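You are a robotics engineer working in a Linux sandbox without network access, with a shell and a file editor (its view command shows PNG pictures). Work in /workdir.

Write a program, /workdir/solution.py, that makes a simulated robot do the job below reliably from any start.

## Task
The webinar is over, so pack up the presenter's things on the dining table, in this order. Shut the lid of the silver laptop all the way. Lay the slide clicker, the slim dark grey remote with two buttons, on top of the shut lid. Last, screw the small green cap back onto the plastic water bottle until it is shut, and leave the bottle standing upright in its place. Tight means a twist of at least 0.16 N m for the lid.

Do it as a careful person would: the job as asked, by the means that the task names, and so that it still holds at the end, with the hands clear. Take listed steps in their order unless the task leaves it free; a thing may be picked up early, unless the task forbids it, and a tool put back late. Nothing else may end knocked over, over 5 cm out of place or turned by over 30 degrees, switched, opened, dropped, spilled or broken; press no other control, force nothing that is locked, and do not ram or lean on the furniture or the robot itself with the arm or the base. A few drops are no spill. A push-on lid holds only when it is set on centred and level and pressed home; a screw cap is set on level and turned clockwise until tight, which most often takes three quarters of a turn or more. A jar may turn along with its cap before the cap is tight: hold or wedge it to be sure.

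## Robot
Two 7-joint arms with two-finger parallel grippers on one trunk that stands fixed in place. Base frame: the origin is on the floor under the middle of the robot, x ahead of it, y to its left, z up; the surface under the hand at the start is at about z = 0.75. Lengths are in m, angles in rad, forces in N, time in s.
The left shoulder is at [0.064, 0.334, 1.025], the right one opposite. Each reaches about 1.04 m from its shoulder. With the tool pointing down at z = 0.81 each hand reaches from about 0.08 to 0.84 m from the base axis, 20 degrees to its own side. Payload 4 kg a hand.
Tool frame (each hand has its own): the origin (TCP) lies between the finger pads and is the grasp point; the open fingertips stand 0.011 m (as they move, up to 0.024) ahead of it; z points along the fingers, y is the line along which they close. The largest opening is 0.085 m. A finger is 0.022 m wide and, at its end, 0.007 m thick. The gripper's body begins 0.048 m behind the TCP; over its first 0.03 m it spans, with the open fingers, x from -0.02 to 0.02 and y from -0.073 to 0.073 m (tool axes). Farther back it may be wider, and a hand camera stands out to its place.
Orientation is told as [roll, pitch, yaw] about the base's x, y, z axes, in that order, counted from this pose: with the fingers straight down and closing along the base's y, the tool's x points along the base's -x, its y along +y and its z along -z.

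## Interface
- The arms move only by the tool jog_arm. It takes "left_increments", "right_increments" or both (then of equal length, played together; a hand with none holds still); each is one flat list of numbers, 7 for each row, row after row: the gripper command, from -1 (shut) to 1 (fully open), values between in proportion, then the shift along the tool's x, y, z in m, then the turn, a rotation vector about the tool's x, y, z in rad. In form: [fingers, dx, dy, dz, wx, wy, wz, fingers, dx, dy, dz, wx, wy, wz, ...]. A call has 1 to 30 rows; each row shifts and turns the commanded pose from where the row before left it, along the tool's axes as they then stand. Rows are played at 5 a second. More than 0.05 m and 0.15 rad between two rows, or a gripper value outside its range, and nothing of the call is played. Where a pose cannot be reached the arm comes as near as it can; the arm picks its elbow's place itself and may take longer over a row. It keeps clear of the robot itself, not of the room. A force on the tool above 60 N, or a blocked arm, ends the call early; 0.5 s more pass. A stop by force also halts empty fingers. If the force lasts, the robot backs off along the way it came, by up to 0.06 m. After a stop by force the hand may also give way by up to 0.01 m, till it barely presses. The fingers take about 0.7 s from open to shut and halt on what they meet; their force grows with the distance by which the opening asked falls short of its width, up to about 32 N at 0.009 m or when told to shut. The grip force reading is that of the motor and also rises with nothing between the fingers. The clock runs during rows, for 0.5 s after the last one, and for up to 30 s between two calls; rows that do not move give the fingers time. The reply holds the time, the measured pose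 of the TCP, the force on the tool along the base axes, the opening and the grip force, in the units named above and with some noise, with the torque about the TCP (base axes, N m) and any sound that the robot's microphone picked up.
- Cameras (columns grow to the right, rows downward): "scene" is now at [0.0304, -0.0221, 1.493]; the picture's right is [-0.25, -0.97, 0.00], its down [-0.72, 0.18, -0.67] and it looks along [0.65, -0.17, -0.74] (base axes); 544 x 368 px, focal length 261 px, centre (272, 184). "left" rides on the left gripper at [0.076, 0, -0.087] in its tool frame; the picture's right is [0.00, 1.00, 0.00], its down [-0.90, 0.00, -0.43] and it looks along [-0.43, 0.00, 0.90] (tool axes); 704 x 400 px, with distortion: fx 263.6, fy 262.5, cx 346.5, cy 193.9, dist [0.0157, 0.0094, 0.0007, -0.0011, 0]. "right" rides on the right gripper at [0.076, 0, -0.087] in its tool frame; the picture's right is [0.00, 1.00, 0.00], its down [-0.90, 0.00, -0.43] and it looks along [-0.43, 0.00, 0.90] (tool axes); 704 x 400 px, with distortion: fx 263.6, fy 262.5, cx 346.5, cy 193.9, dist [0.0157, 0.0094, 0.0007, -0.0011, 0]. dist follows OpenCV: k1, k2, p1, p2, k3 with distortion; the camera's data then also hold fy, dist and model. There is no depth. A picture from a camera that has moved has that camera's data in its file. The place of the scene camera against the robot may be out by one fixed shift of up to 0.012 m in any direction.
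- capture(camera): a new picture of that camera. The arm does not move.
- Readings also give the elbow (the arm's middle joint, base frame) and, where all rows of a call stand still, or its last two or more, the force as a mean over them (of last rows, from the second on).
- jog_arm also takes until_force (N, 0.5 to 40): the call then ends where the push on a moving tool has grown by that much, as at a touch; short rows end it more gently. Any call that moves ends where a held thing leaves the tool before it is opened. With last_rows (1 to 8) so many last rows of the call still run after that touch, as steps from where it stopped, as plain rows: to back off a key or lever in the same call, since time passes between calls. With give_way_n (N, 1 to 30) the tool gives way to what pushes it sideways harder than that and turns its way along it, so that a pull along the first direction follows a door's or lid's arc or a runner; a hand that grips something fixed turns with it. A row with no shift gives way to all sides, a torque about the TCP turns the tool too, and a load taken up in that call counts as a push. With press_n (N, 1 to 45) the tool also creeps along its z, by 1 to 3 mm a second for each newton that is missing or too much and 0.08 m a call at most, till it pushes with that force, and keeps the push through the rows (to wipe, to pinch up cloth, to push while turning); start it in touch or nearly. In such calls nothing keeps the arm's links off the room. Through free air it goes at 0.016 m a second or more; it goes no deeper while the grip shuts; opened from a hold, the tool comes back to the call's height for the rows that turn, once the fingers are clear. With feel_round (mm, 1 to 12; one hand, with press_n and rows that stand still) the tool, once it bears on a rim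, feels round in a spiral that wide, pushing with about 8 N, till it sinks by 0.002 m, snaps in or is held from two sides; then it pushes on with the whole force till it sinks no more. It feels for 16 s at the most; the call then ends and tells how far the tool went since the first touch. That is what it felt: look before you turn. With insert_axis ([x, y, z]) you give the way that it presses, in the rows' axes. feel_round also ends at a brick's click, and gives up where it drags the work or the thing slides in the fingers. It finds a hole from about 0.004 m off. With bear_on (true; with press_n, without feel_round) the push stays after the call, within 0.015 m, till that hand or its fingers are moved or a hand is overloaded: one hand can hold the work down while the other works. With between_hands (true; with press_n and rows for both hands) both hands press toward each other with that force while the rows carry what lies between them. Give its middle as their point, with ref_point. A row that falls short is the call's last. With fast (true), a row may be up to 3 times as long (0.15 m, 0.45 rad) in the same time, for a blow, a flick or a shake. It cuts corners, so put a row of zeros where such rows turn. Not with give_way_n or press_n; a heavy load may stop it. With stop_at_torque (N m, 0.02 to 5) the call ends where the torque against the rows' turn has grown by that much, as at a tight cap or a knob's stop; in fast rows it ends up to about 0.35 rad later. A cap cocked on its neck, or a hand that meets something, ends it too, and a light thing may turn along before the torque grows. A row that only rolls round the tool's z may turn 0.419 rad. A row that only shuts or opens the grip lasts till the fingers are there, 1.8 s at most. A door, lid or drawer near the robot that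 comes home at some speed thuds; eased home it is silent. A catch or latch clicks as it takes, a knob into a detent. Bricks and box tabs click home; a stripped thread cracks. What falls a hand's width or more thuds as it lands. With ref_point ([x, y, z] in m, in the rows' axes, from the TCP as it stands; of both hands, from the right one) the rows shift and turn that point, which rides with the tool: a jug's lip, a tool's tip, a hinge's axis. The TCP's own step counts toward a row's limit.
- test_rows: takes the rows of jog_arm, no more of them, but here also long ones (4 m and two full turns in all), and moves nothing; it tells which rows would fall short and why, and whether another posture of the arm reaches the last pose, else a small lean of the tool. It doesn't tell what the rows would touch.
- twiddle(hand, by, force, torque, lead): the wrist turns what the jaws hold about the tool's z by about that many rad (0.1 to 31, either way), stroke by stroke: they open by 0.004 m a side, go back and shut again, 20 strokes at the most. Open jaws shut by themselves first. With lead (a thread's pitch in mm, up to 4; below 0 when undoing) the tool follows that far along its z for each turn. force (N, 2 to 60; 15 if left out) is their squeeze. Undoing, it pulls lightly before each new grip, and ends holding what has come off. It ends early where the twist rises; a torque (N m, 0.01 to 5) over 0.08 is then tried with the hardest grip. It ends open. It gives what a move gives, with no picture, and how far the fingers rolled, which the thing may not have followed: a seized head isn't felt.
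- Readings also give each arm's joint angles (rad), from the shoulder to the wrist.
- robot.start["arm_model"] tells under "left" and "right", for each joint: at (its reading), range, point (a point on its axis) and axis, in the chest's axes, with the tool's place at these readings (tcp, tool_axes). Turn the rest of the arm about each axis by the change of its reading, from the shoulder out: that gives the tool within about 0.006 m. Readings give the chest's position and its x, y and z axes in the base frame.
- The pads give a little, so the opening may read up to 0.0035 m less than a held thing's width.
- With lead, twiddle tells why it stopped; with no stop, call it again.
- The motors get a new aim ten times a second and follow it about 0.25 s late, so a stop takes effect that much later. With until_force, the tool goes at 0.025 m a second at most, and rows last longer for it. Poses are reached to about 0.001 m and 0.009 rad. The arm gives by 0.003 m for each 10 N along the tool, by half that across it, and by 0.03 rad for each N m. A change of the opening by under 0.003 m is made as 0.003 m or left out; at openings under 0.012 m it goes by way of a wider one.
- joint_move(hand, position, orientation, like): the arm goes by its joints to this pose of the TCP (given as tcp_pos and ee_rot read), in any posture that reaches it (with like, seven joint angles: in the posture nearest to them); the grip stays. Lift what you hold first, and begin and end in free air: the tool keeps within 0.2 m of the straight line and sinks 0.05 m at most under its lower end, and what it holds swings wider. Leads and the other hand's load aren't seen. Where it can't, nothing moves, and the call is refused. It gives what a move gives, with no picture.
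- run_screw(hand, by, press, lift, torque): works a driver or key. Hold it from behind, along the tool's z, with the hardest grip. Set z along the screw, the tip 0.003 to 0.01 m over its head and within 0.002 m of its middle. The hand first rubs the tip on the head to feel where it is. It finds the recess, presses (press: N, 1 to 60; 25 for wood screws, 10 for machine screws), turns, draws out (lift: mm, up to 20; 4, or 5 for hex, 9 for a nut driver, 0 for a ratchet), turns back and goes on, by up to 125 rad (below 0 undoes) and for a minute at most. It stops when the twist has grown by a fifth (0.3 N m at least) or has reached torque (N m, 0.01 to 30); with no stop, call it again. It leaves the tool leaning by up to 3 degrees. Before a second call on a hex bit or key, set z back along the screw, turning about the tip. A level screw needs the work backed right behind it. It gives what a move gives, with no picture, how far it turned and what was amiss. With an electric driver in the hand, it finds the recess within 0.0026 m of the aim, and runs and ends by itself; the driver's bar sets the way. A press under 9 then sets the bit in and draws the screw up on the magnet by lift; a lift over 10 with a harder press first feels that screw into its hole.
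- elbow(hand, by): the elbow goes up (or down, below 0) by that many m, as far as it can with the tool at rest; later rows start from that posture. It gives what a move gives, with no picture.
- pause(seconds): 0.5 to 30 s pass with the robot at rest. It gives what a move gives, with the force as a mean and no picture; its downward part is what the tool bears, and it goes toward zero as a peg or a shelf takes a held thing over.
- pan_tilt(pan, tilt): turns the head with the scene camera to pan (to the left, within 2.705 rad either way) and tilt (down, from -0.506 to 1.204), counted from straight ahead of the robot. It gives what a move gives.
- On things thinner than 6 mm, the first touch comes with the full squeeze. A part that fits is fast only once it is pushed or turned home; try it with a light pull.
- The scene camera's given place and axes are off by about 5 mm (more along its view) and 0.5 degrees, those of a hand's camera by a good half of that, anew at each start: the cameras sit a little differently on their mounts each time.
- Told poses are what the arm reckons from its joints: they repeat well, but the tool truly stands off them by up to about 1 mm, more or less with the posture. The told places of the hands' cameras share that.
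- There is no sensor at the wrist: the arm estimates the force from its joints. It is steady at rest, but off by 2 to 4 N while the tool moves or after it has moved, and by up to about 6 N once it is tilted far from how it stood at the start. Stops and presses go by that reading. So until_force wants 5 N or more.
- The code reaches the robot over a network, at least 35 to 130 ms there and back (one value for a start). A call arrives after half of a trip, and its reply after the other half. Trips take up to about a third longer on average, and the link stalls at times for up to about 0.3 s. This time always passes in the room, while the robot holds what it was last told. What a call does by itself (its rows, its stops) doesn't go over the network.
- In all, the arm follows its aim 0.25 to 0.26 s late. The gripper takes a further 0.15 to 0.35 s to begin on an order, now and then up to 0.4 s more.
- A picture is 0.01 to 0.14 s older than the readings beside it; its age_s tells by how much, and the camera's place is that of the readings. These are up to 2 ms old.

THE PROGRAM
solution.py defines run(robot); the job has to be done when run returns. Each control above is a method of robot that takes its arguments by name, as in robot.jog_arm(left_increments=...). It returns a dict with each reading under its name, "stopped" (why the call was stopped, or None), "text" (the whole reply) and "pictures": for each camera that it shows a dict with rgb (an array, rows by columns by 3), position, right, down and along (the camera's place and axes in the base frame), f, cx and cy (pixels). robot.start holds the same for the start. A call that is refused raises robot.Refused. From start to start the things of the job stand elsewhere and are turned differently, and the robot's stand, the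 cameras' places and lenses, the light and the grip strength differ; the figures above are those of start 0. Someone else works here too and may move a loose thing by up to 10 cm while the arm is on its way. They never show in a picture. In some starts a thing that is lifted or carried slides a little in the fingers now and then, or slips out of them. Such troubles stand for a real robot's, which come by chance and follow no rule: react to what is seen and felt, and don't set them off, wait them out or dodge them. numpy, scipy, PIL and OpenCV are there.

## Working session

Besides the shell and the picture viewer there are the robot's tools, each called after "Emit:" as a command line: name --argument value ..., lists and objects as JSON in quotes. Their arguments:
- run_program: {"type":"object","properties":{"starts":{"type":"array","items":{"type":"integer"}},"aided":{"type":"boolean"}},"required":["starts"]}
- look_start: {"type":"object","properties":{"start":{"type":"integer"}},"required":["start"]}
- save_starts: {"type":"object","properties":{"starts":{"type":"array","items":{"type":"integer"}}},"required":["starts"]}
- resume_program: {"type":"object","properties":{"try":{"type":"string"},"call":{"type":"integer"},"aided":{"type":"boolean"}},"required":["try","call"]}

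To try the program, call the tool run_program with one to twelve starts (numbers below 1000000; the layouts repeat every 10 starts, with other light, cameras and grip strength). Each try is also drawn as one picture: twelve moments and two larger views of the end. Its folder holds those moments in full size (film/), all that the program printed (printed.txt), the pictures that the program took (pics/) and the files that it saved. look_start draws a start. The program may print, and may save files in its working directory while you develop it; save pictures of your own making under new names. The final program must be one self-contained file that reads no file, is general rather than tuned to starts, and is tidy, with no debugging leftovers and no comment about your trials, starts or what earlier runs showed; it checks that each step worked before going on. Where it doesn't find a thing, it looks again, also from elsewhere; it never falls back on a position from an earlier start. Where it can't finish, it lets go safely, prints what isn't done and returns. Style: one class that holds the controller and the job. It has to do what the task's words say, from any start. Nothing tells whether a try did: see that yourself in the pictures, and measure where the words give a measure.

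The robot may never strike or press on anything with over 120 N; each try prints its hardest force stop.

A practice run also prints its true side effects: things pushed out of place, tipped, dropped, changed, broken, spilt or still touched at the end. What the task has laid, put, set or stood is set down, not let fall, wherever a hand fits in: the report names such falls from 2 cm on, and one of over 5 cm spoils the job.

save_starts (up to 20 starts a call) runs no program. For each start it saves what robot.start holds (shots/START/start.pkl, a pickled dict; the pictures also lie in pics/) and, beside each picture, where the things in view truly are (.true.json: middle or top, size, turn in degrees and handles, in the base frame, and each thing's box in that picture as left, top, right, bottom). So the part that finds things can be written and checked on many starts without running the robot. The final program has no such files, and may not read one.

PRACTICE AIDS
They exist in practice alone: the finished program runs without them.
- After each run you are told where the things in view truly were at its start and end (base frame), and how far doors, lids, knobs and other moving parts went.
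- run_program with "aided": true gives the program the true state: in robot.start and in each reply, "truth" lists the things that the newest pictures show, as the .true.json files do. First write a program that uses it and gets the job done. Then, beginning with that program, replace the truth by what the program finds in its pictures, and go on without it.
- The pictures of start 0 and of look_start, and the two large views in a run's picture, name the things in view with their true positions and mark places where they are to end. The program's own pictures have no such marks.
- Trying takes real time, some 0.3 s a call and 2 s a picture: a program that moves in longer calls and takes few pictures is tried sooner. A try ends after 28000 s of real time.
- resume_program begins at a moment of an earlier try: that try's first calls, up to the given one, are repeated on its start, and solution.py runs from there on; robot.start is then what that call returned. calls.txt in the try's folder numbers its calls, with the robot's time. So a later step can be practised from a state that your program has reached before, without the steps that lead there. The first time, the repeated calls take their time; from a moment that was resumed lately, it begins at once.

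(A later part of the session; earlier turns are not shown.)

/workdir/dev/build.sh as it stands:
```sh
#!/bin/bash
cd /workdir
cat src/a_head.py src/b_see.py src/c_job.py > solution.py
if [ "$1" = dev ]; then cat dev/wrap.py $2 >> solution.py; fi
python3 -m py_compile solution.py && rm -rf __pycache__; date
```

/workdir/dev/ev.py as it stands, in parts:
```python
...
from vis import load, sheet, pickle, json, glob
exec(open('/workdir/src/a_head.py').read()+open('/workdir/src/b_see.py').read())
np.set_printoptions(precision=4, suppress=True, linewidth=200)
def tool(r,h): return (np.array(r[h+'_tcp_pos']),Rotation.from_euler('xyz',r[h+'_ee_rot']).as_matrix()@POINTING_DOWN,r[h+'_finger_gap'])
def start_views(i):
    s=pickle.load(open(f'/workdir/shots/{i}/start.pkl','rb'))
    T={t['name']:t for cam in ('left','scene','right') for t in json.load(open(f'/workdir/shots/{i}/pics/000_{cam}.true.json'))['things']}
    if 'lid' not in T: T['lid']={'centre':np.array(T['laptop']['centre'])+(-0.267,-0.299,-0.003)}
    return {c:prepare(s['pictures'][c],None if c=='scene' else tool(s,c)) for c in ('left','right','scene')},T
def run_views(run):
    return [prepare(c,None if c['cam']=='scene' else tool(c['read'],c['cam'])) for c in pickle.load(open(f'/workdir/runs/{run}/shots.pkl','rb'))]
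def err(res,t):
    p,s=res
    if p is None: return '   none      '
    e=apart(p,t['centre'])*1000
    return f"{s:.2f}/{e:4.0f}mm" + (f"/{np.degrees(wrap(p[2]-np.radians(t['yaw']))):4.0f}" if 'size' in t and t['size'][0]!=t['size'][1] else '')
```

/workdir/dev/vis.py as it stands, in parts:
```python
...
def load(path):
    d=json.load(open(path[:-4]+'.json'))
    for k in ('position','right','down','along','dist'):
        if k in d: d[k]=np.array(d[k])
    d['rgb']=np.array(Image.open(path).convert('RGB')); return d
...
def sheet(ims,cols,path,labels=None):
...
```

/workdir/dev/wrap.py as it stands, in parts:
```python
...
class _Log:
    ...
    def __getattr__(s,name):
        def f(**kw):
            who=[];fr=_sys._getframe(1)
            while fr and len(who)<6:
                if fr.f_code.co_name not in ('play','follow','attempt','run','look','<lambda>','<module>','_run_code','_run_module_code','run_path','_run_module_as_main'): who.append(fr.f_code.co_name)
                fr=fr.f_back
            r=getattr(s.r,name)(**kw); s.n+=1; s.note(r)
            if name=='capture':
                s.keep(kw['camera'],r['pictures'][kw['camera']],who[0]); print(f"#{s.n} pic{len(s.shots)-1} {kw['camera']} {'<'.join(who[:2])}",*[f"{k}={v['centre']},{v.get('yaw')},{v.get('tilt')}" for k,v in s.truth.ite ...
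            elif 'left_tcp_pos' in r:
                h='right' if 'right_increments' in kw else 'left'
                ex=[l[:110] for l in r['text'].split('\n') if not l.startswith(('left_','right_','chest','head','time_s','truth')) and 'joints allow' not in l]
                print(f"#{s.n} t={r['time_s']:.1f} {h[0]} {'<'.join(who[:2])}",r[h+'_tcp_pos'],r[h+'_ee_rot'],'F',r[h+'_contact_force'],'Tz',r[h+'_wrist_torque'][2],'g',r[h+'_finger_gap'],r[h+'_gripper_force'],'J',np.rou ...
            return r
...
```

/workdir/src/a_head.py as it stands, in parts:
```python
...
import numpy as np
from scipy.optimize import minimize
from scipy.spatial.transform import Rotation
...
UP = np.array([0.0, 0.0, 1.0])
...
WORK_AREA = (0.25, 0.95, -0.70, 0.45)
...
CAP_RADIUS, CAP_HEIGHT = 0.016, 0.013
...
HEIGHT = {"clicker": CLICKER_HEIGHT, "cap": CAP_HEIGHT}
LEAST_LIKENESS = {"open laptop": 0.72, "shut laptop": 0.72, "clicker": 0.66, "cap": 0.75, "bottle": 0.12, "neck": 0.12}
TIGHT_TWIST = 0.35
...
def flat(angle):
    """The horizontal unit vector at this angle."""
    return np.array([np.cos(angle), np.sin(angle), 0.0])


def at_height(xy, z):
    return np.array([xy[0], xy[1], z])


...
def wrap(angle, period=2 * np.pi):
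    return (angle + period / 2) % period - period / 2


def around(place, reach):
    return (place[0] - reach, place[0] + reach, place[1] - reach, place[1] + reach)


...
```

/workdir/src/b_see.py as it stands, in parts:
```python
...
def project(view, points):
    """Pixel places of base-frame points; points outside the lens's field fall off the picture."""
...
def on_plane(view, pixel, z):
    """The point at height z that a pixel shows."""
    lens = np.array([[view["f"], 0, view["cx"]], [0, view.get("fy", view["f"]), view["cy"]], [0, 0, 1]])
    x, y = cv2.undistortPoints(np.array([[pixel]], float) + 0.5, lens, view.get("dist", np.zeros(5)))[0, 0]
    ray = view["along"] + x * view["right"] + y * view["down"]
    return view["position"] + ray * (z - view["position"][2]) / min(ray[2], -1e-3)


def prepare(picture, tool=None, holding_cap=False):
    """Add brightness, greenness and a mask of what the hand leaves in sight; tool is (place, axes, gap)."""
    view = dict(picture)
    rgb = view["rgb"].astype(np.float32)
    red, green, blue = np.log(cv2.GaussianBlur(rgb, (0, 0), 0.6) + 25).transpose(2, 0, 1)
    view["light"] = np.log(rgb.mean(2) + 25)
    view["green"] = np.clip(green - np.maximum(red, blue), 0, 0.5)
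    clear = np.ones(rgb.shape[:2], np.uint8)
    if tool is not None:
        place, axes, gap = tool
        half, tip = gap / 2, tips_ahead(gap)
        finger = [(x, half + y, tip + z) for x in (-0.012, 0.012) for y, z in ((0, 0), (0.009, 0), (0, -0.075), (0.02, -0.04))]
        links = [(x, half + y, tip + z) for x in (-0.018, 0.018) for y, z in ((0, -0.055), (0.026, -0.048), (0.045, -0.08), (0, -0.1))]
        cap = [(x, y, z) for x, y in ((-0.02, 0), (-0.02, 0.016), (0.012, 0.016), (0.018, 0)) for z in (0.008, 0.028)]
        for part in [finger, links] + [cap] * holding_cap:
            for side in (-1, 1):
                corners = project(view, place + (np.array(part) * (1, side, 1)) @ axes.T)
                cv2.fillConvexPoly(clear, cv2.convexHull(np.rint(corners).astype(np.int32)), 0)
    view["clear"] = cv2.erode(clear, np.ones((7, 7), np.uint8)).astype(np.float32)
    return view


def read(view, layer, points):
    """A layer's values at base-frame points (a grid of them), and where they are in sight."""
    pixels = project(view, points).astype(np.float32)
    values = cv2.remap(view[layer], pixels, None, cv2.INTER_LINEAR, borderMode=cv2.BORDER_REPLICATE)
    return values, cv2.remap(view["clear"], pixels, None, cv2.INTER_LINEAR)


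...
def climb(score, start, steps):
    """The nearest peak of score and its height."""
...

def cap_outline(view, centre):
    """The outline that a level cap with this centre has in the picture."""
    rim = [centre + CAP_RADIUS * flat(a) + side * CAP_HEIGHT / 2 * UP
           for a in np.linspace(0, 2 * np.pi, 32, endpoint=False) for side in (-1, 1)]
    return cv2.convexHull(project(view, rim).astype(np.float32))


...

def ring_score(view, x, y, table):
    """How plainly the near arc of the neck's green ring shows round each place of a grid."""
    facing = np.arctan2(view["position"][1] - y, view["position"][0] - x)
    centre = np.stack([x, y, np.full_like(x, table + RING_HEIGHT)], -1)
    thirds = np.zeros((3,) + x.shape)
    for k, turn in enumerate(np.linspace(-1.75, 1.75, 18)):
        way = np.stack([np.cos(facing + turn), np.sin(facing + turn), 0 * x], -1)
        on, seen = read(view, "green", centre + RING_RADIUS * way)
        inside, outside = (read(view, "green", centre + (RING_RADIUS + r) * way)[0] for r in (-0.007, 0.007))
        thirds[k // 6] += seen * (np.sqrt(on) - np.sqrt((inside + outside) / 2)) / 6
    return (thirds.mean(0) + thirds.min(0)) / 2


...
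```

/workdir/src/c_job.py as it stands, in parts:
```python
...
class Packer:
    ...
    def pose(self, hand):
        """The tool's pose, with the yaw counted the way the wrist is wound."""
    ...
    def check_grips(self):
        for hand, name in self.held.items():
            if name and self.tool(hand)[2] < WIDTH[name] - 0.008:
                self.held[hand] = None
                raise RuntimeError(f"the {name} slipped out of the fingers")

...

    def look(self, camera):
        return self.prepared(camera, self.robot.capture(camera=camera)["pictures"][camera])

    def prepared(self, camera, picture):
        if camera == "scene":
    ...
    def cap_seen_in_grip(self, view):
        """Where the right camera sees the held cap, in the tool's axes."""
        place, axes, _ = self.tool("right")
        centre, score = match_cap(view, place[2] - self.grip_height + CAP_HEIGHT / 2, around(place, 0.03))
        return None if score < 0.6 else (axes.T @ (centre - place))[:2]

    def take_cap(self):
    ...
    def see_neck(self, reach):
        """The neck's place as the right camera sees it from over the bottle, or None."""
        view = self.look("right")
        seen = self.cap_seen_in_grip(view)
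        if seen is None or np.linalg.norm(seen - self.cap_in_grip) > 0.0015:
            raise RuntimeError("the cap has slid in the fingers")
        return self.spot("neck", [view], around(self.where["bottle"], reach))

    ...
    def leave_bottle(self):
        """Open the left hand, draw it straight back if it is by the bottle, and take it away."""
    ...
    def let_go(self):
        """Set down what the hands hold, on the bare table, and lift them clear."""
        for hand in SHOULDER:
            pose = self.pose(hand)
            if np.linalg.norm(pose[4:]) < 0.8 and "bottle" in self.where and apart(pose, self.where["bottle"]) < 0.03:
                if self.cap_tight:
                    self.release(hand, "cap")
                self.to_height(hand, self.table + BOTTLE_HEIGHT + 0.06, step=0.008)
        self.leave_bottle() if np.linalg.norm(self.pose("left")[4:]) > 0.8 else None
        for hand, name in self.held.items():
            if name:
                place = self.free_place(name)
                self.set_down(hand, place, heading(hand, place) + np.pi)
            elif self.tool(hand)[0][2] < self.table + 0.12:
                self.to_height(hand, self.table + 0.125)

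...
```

View /workdir/v/a.png

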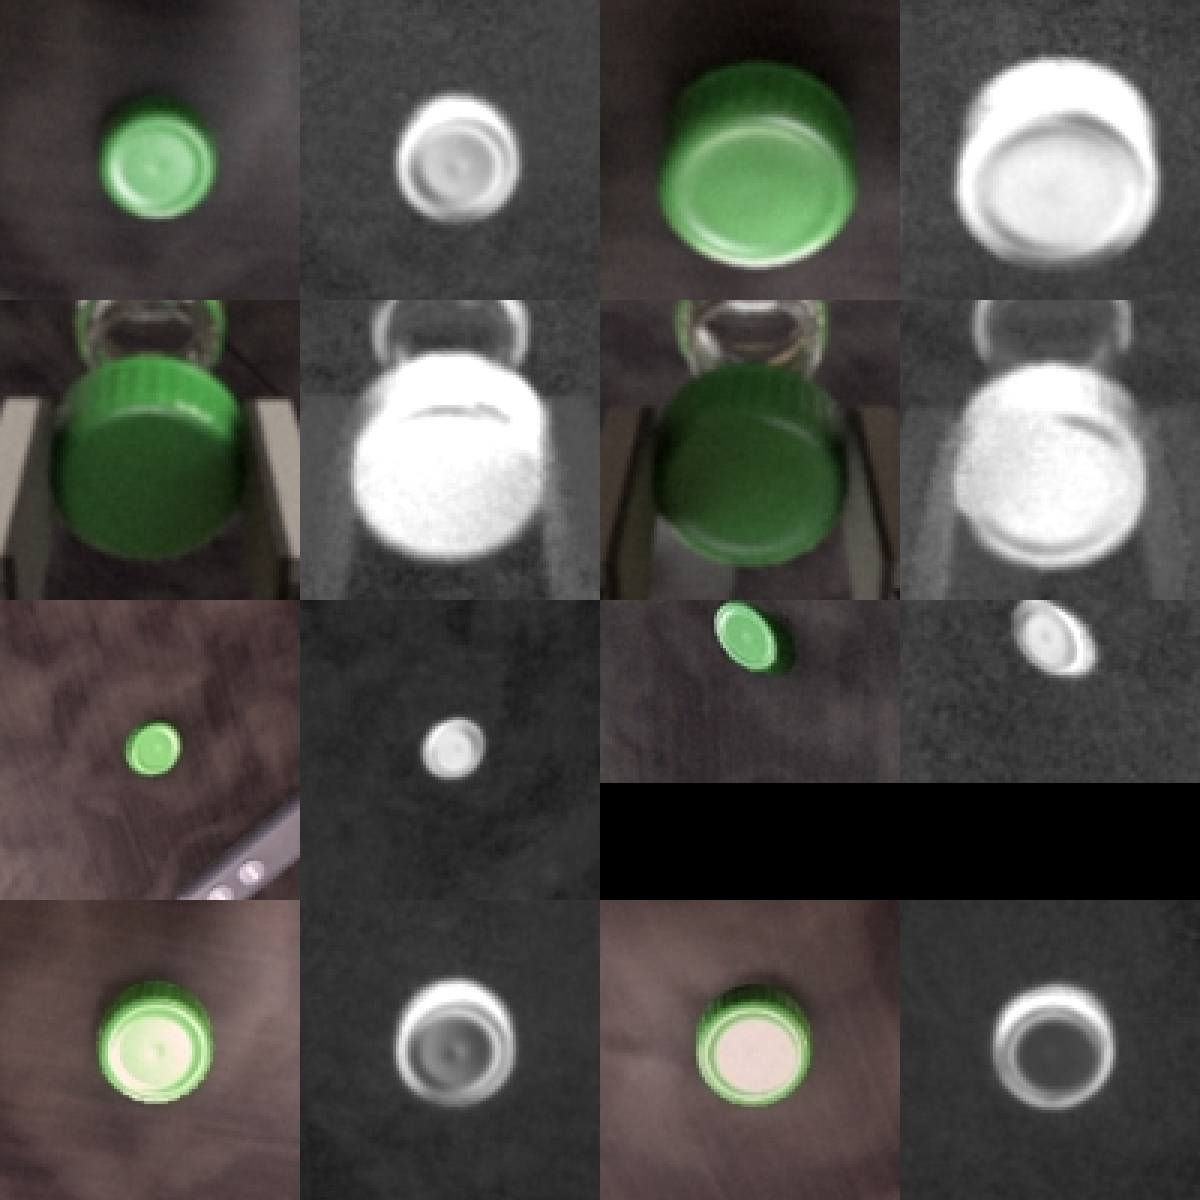

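```bash
cd /workdir && python3 - <<'E'
import re
s=open('src/b_see.py').read()
old=s[s.index('def cap_outline'):s.index('def ring_score')]
new='''def cap_score(view, centre):
    """How much of the outline of a level cap with this centre is a green edge in the picture."""
    angles = np.linspace(0, 2 * np.pi, 48, endpoint=False)
    ways = np.stack([np.cos(angles), np.sin(angles)], -1)
    rims = project(view, [centre + CAP_RADIUS * flat(a) + side * CAP_HEIGHT / 2 * UP for a in angles for side in (-1, 1)])
    outline = ways * 0.5 + rims[np.argmax(rims @ ways.T, 0)]
    inside, outside = (map_coordinates(view["tint"], (outline + side * ways).T[::-1], order=1) for side in (-2, 2))
    return float(np.mean(np.tanh((inside - outside) / 0.12)))


def match_cap(view, z, area):
    """The centre in area, at height z, of the green patch that is most like a cap, and how like."""
    count, labels, stats, _ = cv2.connectedComponentsWithStats((view["tint"] > 0.1).astype(np.uint8))
    fits = []
    for label in range(1, count):
        if stats[label, cv2.CC_STAT_AREA] < 20:
            continue
        hull = cv2.convexHull(cv2.findNonZero((labels == label).astype(np.uint8)))
        middle = on_plane(view, hull[:, 0].mean(0), z)[:2]
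        if area[0] < middle[0] < area[1] and area[2] < middle[1] < area[3]:
            def score(place):
                return cap_score(view, at_height(place, z))

            nearby = [middle + (a, b) for a in (-0.005, 0, 0.005) for b in (-0.005, 0, 0.005)]
            fits.append(climb(score, max(nearby, key=score), (0.002, 0.002)))
    return max(fits, key=lambda fit: fit[1], default=(None, 0.0))


'''
s=s.replace(old,new)
s=s.replace('''    clear = np.ones(rgb.shape[:2], np.uint8)
''','''    view["tint"] = np.clip(np.minimum(*(green - other - min(np.median(green - other), 0) for other in (red, blue))), 0, 0.3)
    clear = np.ones(rgb.shape[:2], np.uint8)
''')
open('src/b_see.py','w').write(s)
s=open('src/a_head.py').read()
s=s.replace('from scipy.optimize','from scipy.ndimage import map_coordinates\nfrom scipy.optimize')
open('src/a_head.py','w').write(s)
E
cat > dev/t5.py <<'E'
import sys; sys.path.insert(0,'/workdir/dev')
from ev import *
import types
def allfits(v,z,area):
    # best and best-false
    return match_cap(v,z,area)
for i in range(20):
    V,T=start_views(i); c=np.array(T['lid']['centre']); out=[]
    for cam,v in V.items():
        t=time.time(); r=match_cap(v,0.7565,WORK_AREA); dt=time.time()-t
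        v2=dict(v); v2['tint']=v['tint'].copy(); cv2.circle(v2['tint'],tuple(project(v,c).astype(int).tolist()),25,0,-1)
        out.append(f"{cam} {err(r,{'centre':c})} false {match_cap(v2,0.7565,WORK_AREA)[1]:.2f} {dt:.1f}s")
    print(i,' | '.join(out))
for run in sys.argv[1:]:
    V=run_views(run)
    for i,v in enumerate(V[:24]):
        if 'lid' not in v['truth'] or v['cam']=='scene': continue
        c=np.array(v['truth']['lid']['centre']); p,ax,g=tool(v['read'],v['cam'])
        z=c[2] if c[2]<0.77 else p[2]-0.0198
        r=match_cap(v,z,around(c,0.13))
        print(run,i,v['tag'],err(r,{'centre':c}), None if r[0] is None else (ax.T@(at_height(r[0],z)-p))[:2]*1000)
E
python3 dev/t5.py 009_start0 009_start3
```

```text
0 left 0.95/   2mm false 0.68 0.4s | right 0.96/   2mm false 0.66 0.3s | scene 0.95/   5mm false 0.69 0.3s
1 left 0.94/   2mm false 0.34 0.4s | right 0.98/   6mm false 0.34 0.4s | scene 0.98/   9mm false 0.57 0.2s
2 left 0.91/   7mm false 0.44 0.3s | right 0.98/   3mm false 0.44 0.4s | scene 0.95/   3mm false 0.47 0.2s
3 left 0.93/   3mm false 0.29 0.2s | right 0.97/   2mm false 0.49 0.9s | scene 0.97/   4mm false 0.50 0.2s
4 left 0.87/   2mm false 0.62 0.3s | right 0.97/   5mm false 0.37 0.2s | scene 0.97/   6mm false 0.00 0.1s
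5 left 0.95/   3mm false 0.55 0.4s | right 0.98/   1mm false 0.41 0.6s | scene 0.96/  11mm false 0.00 0.1s
6 left 0.88/   4mm false 0.43 0.3s | right 0.98/   3mm false 0.35 0.4s | scene 0.96/   8mm false 0.50 0.2s
7 left 0.92/   8mm false 0.00 0.1s | right 0.97/   3mm false 0.32 0.3s | scene 0.93/  11mm false 0.46 0.3s
8 left 0.83/   2mm false 0.45 0.3s | right 0.93/   2mm false 0.21 0.3s | scene 0.93/  10mm false 0.00 0.1s
9 left 0.93/   3mm false 0.38 0.3s | right 0.98/   4mm false 0.29 0.3s | scene 0.96/  13mm false 0.61 0.2s
10 left 0.97/   1mm false 0.34 0.4s | right 0.98/   1mm false 0.70 0.3s | scene 0.95/   2mm false 0.88 0.3s
11 left 0.93/   4mm false 0.35 0.4s | right 0.97/   3mm false 0.31 0.4s | scene 0.97/   6mm false 0.45 0.2s
12 left 0.87/   2mm false 0.00 0.1s | right 0.98/   6mm false 0.38 0.2s | scene 0.98/  16mm false 0.65 0.3s
13 left 0.94/   2mm false 0.00 0.1s | right 0.98/   4mm false 0.31 0.3s | scene 0.95/  11mm false 0.00 0.1s
14 left 0.95/   9mm false 0.43 0.2s | right 0.97/   4mm false 0.34 0.4s | scene 0.98/   6mm false 0.58 0.4s
15 left 0.92/   6mm false 0.39 0.5s | right 0.97/   2mm false 0.38 0.4s | scene 0.93/   3mm false 0.00 0.1s
16 left 0.95/   4mm false 0.51 0.4s | right 0.98/   1mm false 0.37 0.2s | scene 0.96/   6mm false 0.56 0.3s
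17 left 0.93/   2mm false 0.50 0.3s | right 0.96/   3mm false 0.38 0.5s | scene 0.95/   7mm false 0.57 0.3s
18 left 0.93/   4mm false 0.36 0.2s | right 0.97/   1mm false 0.26 0.3s | scene 0.89/  13mm false 0.00 0.1s
19 left 0.93/   1mm false 0.36 0.3s | right 0.98/   5mm false 0.37 0.4s | scene 0.98/   2mm false 0.48 0.3s
009_start0 1 start 0.96/   2mm [-81.6059  -1.4651]
009_start0 2 start 0.95/   2mm [ -27.8321 -260.3448]
009_start0 3 survey 0.97/   2mm [62.0486 82.4594]
009_start0 4 survey    none       None
009_start0 5 shut_laptop    none       None
009_start0 6 still_there 0.73/   0mm [-70.4642 -94.2724]
009_start0 7 still_there 0.15/  13mm [ -60.5291 -104.0112]
009_start0 8 still_there    none       None
009_start0 9 still_there    none       None
009_start0 10 still_there 0.97/   1mm [-3.3353 -0.0613]
009_start0 11 still_there 0.95/   2mm [ 0.3076 -0.7758]
009_start0 12 still_there 0.94/   2mm [-0.6919 -0.8003]
009_start0 13 take_cap 0.90/   2mm [0.5058 0.0517]
009_start0 14 see_neck 0.91/   1mm [-0.3569 -0.3067]
009_start0 15 see_neck 0.87/   2mm [-2.0563  0.1567]
009_start0 16 still_there 0.97/   1mm [0.6287 0.1015]
009_start0 17 still_there 0.97/   1mm [-1.2743  0.2282]
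009_start0 18 still_there 0.97/   1mm [-1.0467  0.2094]
009_start0 19 take_cap 0.90/   1mm [-0.8969 -0.2634]
009_start0 20 see_neck 0.90/   0mm [-0.8187  0.3019]
009_start0 21 see_neck 0.86/   2mm [-2.7071  0.2326]
009_start0 22 still_there 0.97/   2mm [-0.2727 -0.4065]
009_start0 23 still_there 0.97/   2mm [-0.4811  0.1493]
009_start3 1 start 0.97/   2mm [-29.9891  42.2853]
009_start3 2 start 0.93/   3mm [ -99.0976 -279.7284]
009_start3 3 survey 0.98/   2mm [ 39.392  148.6612]
009_start3 4 survey 0.95/   2mm [ 155.9608 -365.1851]
009_start3 5 shut_laptop    none       None
009_start3 6 still_there 0.99/   3mm [  2.0891 103.0932]
009_start3 7 still_there 0.98/   3mm [  4.7427 103.4713]
009_start3 8 still_there 0.98/   3mm [  5.0675 103.1396]
009_start3 9 still_there    none       None
009_start3 10 still_there 0.96/   4mm [4.1995 2.9322]
009_start3 11 search 0.98/   2mm [ 40.4905 145.1892]
009_start3 12 still_there 0.97/   2mm [-0.4574  2.8601]
009_start3 13 search 0.98/   2mm [ 39.2759 148.3031]
009_start3 14 still_there 0.97/   2mm [1.7738 2.518 ]
009_start3 15 search 0.98/   2mm [ 40.4115 147.2616]
009_start3 16 still_there 0.97/   3mm [-1.4107  2.9655]
009_start3 17 search 0.98/   2mm [ 41.1275 147.2024]
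009_start3 18 still_there 0.96/   3mm [0.4388 1.4512]
009_start3 19 search 0.98/   2mm [ 38.458  146.1986]
009_start3 20 still_there 0.97/   2mm [2.0823 3.5889]
009_start3 21 search 0.98/   2mm [ 42.7566 145.706 ]
009_start3 22 still_there 0.96/   2mm [-2.2725  2.792 ]
009_start3 23 search 0.98/   2mm [ 41.2249 146.8405]
```

```bash
cd /workdir && cat > dev/t6.py <<'E'
import sys; sys.path.insert(0,'/workdir/dev')
from ev import *
S=pickle.load(open('/workdir/runs/009_start0/shots.pkl','rb'))
ims=[]
for i,c in enumerate(S[:28]):
    if c['cam']!='right': continue
    p,ax,g=tool(c['read'],'right')
    print(i,c['tag'],(ax.T@(c['position']-p))*1000,ax.T@c['along'],ax.T@c['right'],c.get('age_s'))
    if i in (13,14,15,19,20,21): ims.append(cv2.resize(c['rgb'][170:300,280:420],None,fx=3,fy=3,interpolation=cv2.INTER_NEAREST))
for im in ims: im[::30,:,0]=255
sheet(ims,3,'/workdir/v/a.png')
print(S[3].keys())
E
python3 dev/t6.py
```

```text
1 start [ 75.9  -0.4 -88.2] [-0.4312 -0.0001  0.9022] [0.0004 1.     0.0002] 0.028
3 survey [ 75.5484  -0.0119 -87.9515] [-0.431   0.0006  0.9024] [ 0.0002  0.9999 -0.0006] 0.036
10 still_there [ 76.0883   0.6186 -88.4318] [-0.4282  0.0003  0.9037] [-0.0048  1.     -0.0025] 0.025
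11 still_there [ 76.7457   0.7132 -88.3149] [-0.4306  0.0018  0.9026] [-0.0002  1.0001 -0.0022] 0.024
12 still_there [ 76.0652   0.6231 -87.9186] [-0.4306  0.0008  0.9026] [ 0.0007  1.     -0.0005] 0.025
13 take_cap [ 76.9012   0.168  -87.9658] [-0.4294  0.0002  0.903 ] [-0.0003  1.0001 -0.0005] 0.035
14 see_neck [ 76.5953  -0.4997 -88.4553] [-0.4284  0.001   0.9036] [ 0.001   1.     -0.0006] 0.047
15 see_neck [ 75.7168   0.4116 -88.051 ] [-0.4311 -0.0004  0.9023] [0.0005 1.     0.0008] 0.023
16 still_there [ 76.8211   0.081  -88.1309] [-0.4295  0.0009  0.903 ] [ 0.0002  0.9999 -0.0009] 0.033
17 still_there [ 76.4669  -0.0124 -87.7298] [-0.4299  0.0015  0.9029] [ 0.0018  1.0001 -0.0008] 0.026
18 still_there [ 77.0096   0.1909 -88.5542] [-0.4295  0.0013  0.9032] [ 0.0015  1.0001 -0.0006] 0.034
19 take_cap [ 76.6261  -0.3102 -88.0534] [-0.4287 -0.0002  0.9035] [0.001  1.     0.0008] 0.049
20 see_neck [ 76.5505   0.1495 -88.0842] [-0.4278  0.0007  0.9039] [-0.0007  1.     -0.0012] 0.031
21 see_neck [ 76.1228   0.3539 -87.9045] [-0.4313  0.0002  0.9022] [-0.0007  1.     -0.0007] 0.023
22 still_there [ 76.5942   0.3903 -88.2832] [-0.4293 -0.0001  0.9031] [-0.0006  0.9999 -0.0002] 0.031
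23 still_there [ 76.4061   0.4806 -88.6075] [-0.4282  0.001   0.9037] [ 0.0005  1.     -0.0009] 0.037
24 still_there [ 76.6645   0.2981 -88.4543] [-0.4288  0.0005  0.9034] [ 0.0006  1.     -0.0003] 0.04
25 take_cap [ 76.9025  -0.3717 -88.0993] [-0.4302 -0.0003  0.9027] [0.0006 1.     0.0004] 0.026
26 see_neck [ 76.4239  -0.2864 -88.5007] [-0.4281  0.0003  0.9037] [0.0005 1.0001 0.    ] 0.024
27 see_neck [ 75.6525   0.1421 -88.4493] [-0.433   0.0009  0.9014] [-0.0008  1.     -0.0014] 0.02
dict_keys(['position', 'right', 'down', 'along', 'f', 'cx', 'cy', 'fy', 'dist', 'model', 'age_s', 'rgb', 'tag', 'cam', 'truth', 'call', 'read'])
```

View /workdir/v/a.png

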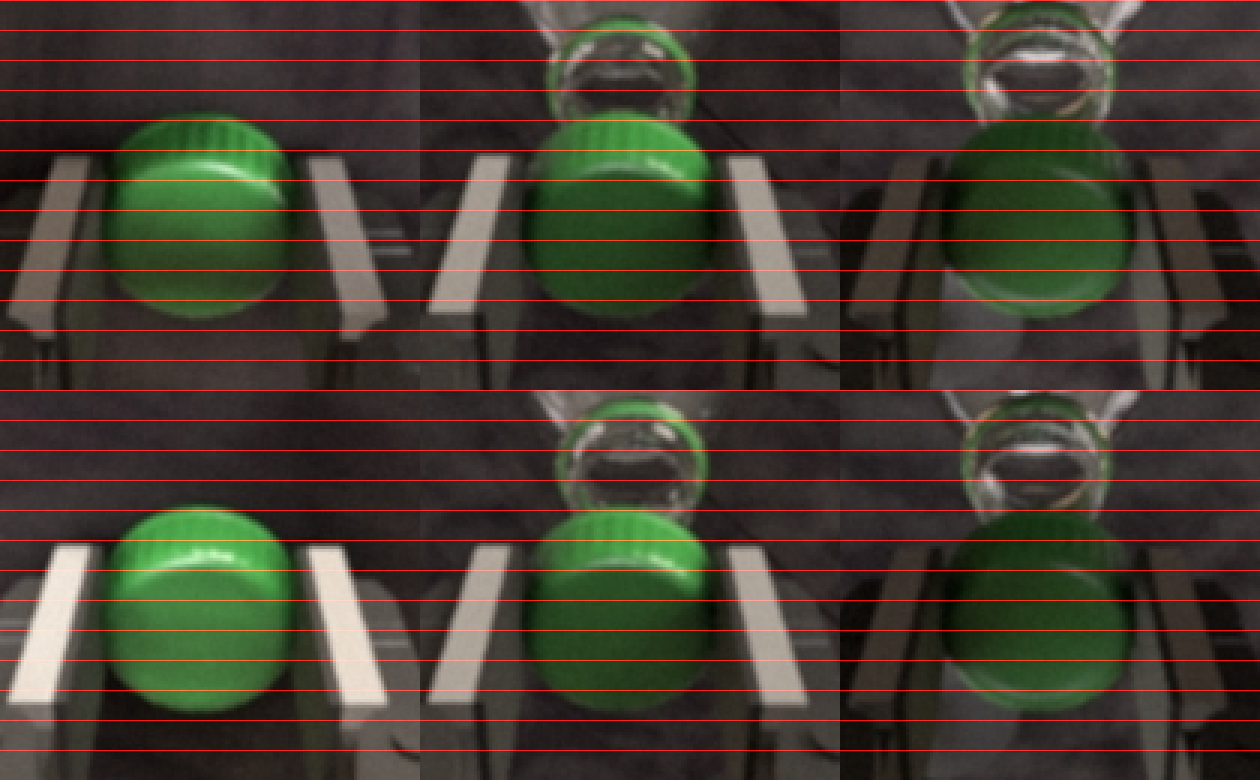

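```bash
cd /workdir && python3 - <<'E'
s=open('src/c_job.py').read()
s=s.replace('''    def look(self, camera):
        return''','''    def look(self, camera):
        self.now = self.robot.pause(seconds=0.5)
        self.check_grips()
        return''')
s=s.replace('''        """Where the right camera sees the held cap, in the tool's axes."""
        place, axes, _ = self.tool("right")
        centre, score = match_cap(view, place[2] - self.grip_height + CAP_HEIGHT / 2, around(place, 0.03))
        return None if score < 0.6 else (axes.T @ (centre - place))[:2]
''','''        """The pixel at which the right camera sees the held cap, or None."""
        place = self.tool("right")[0]
        z = place[2] - self.grip_height + CAP_HEIGHT / 2
        centre, score = match_cap(view, z, around(place, 0.03))
        return None if score < 0.6 else project(view, at_height(centre, z))
''')
s=s.replace("np.linalg.norm(seen - self.cap_in_grip) > 0.0015","np.linalg.norm(seen - self.cap_in_grip) > 3.5")
s=s.replace('''        self.leave_bottle() if np.linalg.norm(self.pose("left")[4:]) > 0.8 else None
''','''        if np.linalg.norm(self.pose("left")[4:]) > 0.8:
            self.leave_bottle()
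''')
open('src/c_job.py','w').write(s)
s=open('src/a_head.py').read()
s=s.replace('"cap": 0.75','"cap": 0.8')
open('src/a_head.py','w').write(s)
s=open('dev/wrap.py').read()
s=s.replace("elif 'left_tcp_pos' in r:","elif 'left_tcp_pos' in r and name!='pause':")
s=s.replace('''*[f"{k}={v['centre']},{v.get('yaw')},{v.get('tilt')}" for k,v in s.truth.items() if k in('lid','slide clicker','water bottle')])''','''*[f"{k[:1]}={v['centre']},{v.get('yaw')},{v.get('tilt')}" for k,v in s.truth.items() if k in('lid','slide clicker','water bottle')], s.last.get(kw['camera']+'_tcp_pos'))''')
s=s.replace("ex=[l[:110]","ex=[l[:150].replace('the force on the tool changed by as much as was asked','FORCE').split('; the commanded pose')[0]")
s=s.replace(",'J',np.round(r[h+'_joint angles'],1).tolist()","")
open('dev/wrap.py','w').write(s)
E
cat > dev/t6.py <<'E'
import sys; sys.path.insert(0,'/workdir/dev')
from ev import *
V=run_views(sys.argv[1])
for i,v in enumerate(V):
    if v['tag'] in ('take_cap','see_neck'):
        p,ax,g=tool(v['read'],'right'); z=p[2]-0.0198
        c,s=match_cap(v,z,around(p,0.03)); print(i,v['tag'],project(v,at_height(c,z)),round(s,2))
E
python3 dev/t6.py 009_start0 | head -12; dev/build.sh dev
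```

```text
13 take_cap [345.6878 239.6154] 0.91
14 see_neck [346.0869 239.9346] 0.91
15 see_neck [345.5651 240.9602] 0.87
19 take_cap [345.9903 241.613 ] 0.9
20 see_neck [346.1427 241.2257] 0.9
21 see_neck [345.707  242.8023] 0.86
25 take_cap [346.1203 239.2752] 0.91
26 see_neck [346.0963 238.9945] 0.94
27 see_neck [345.9443 239.8567] 0.9
31 take_cap [346.156  240.1063] 0.92
32 see_neck [346.0804 239.5427] 0.92
33 see_neck [345.7036 240.8249] 0.88
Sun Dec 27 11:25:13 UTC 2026
```

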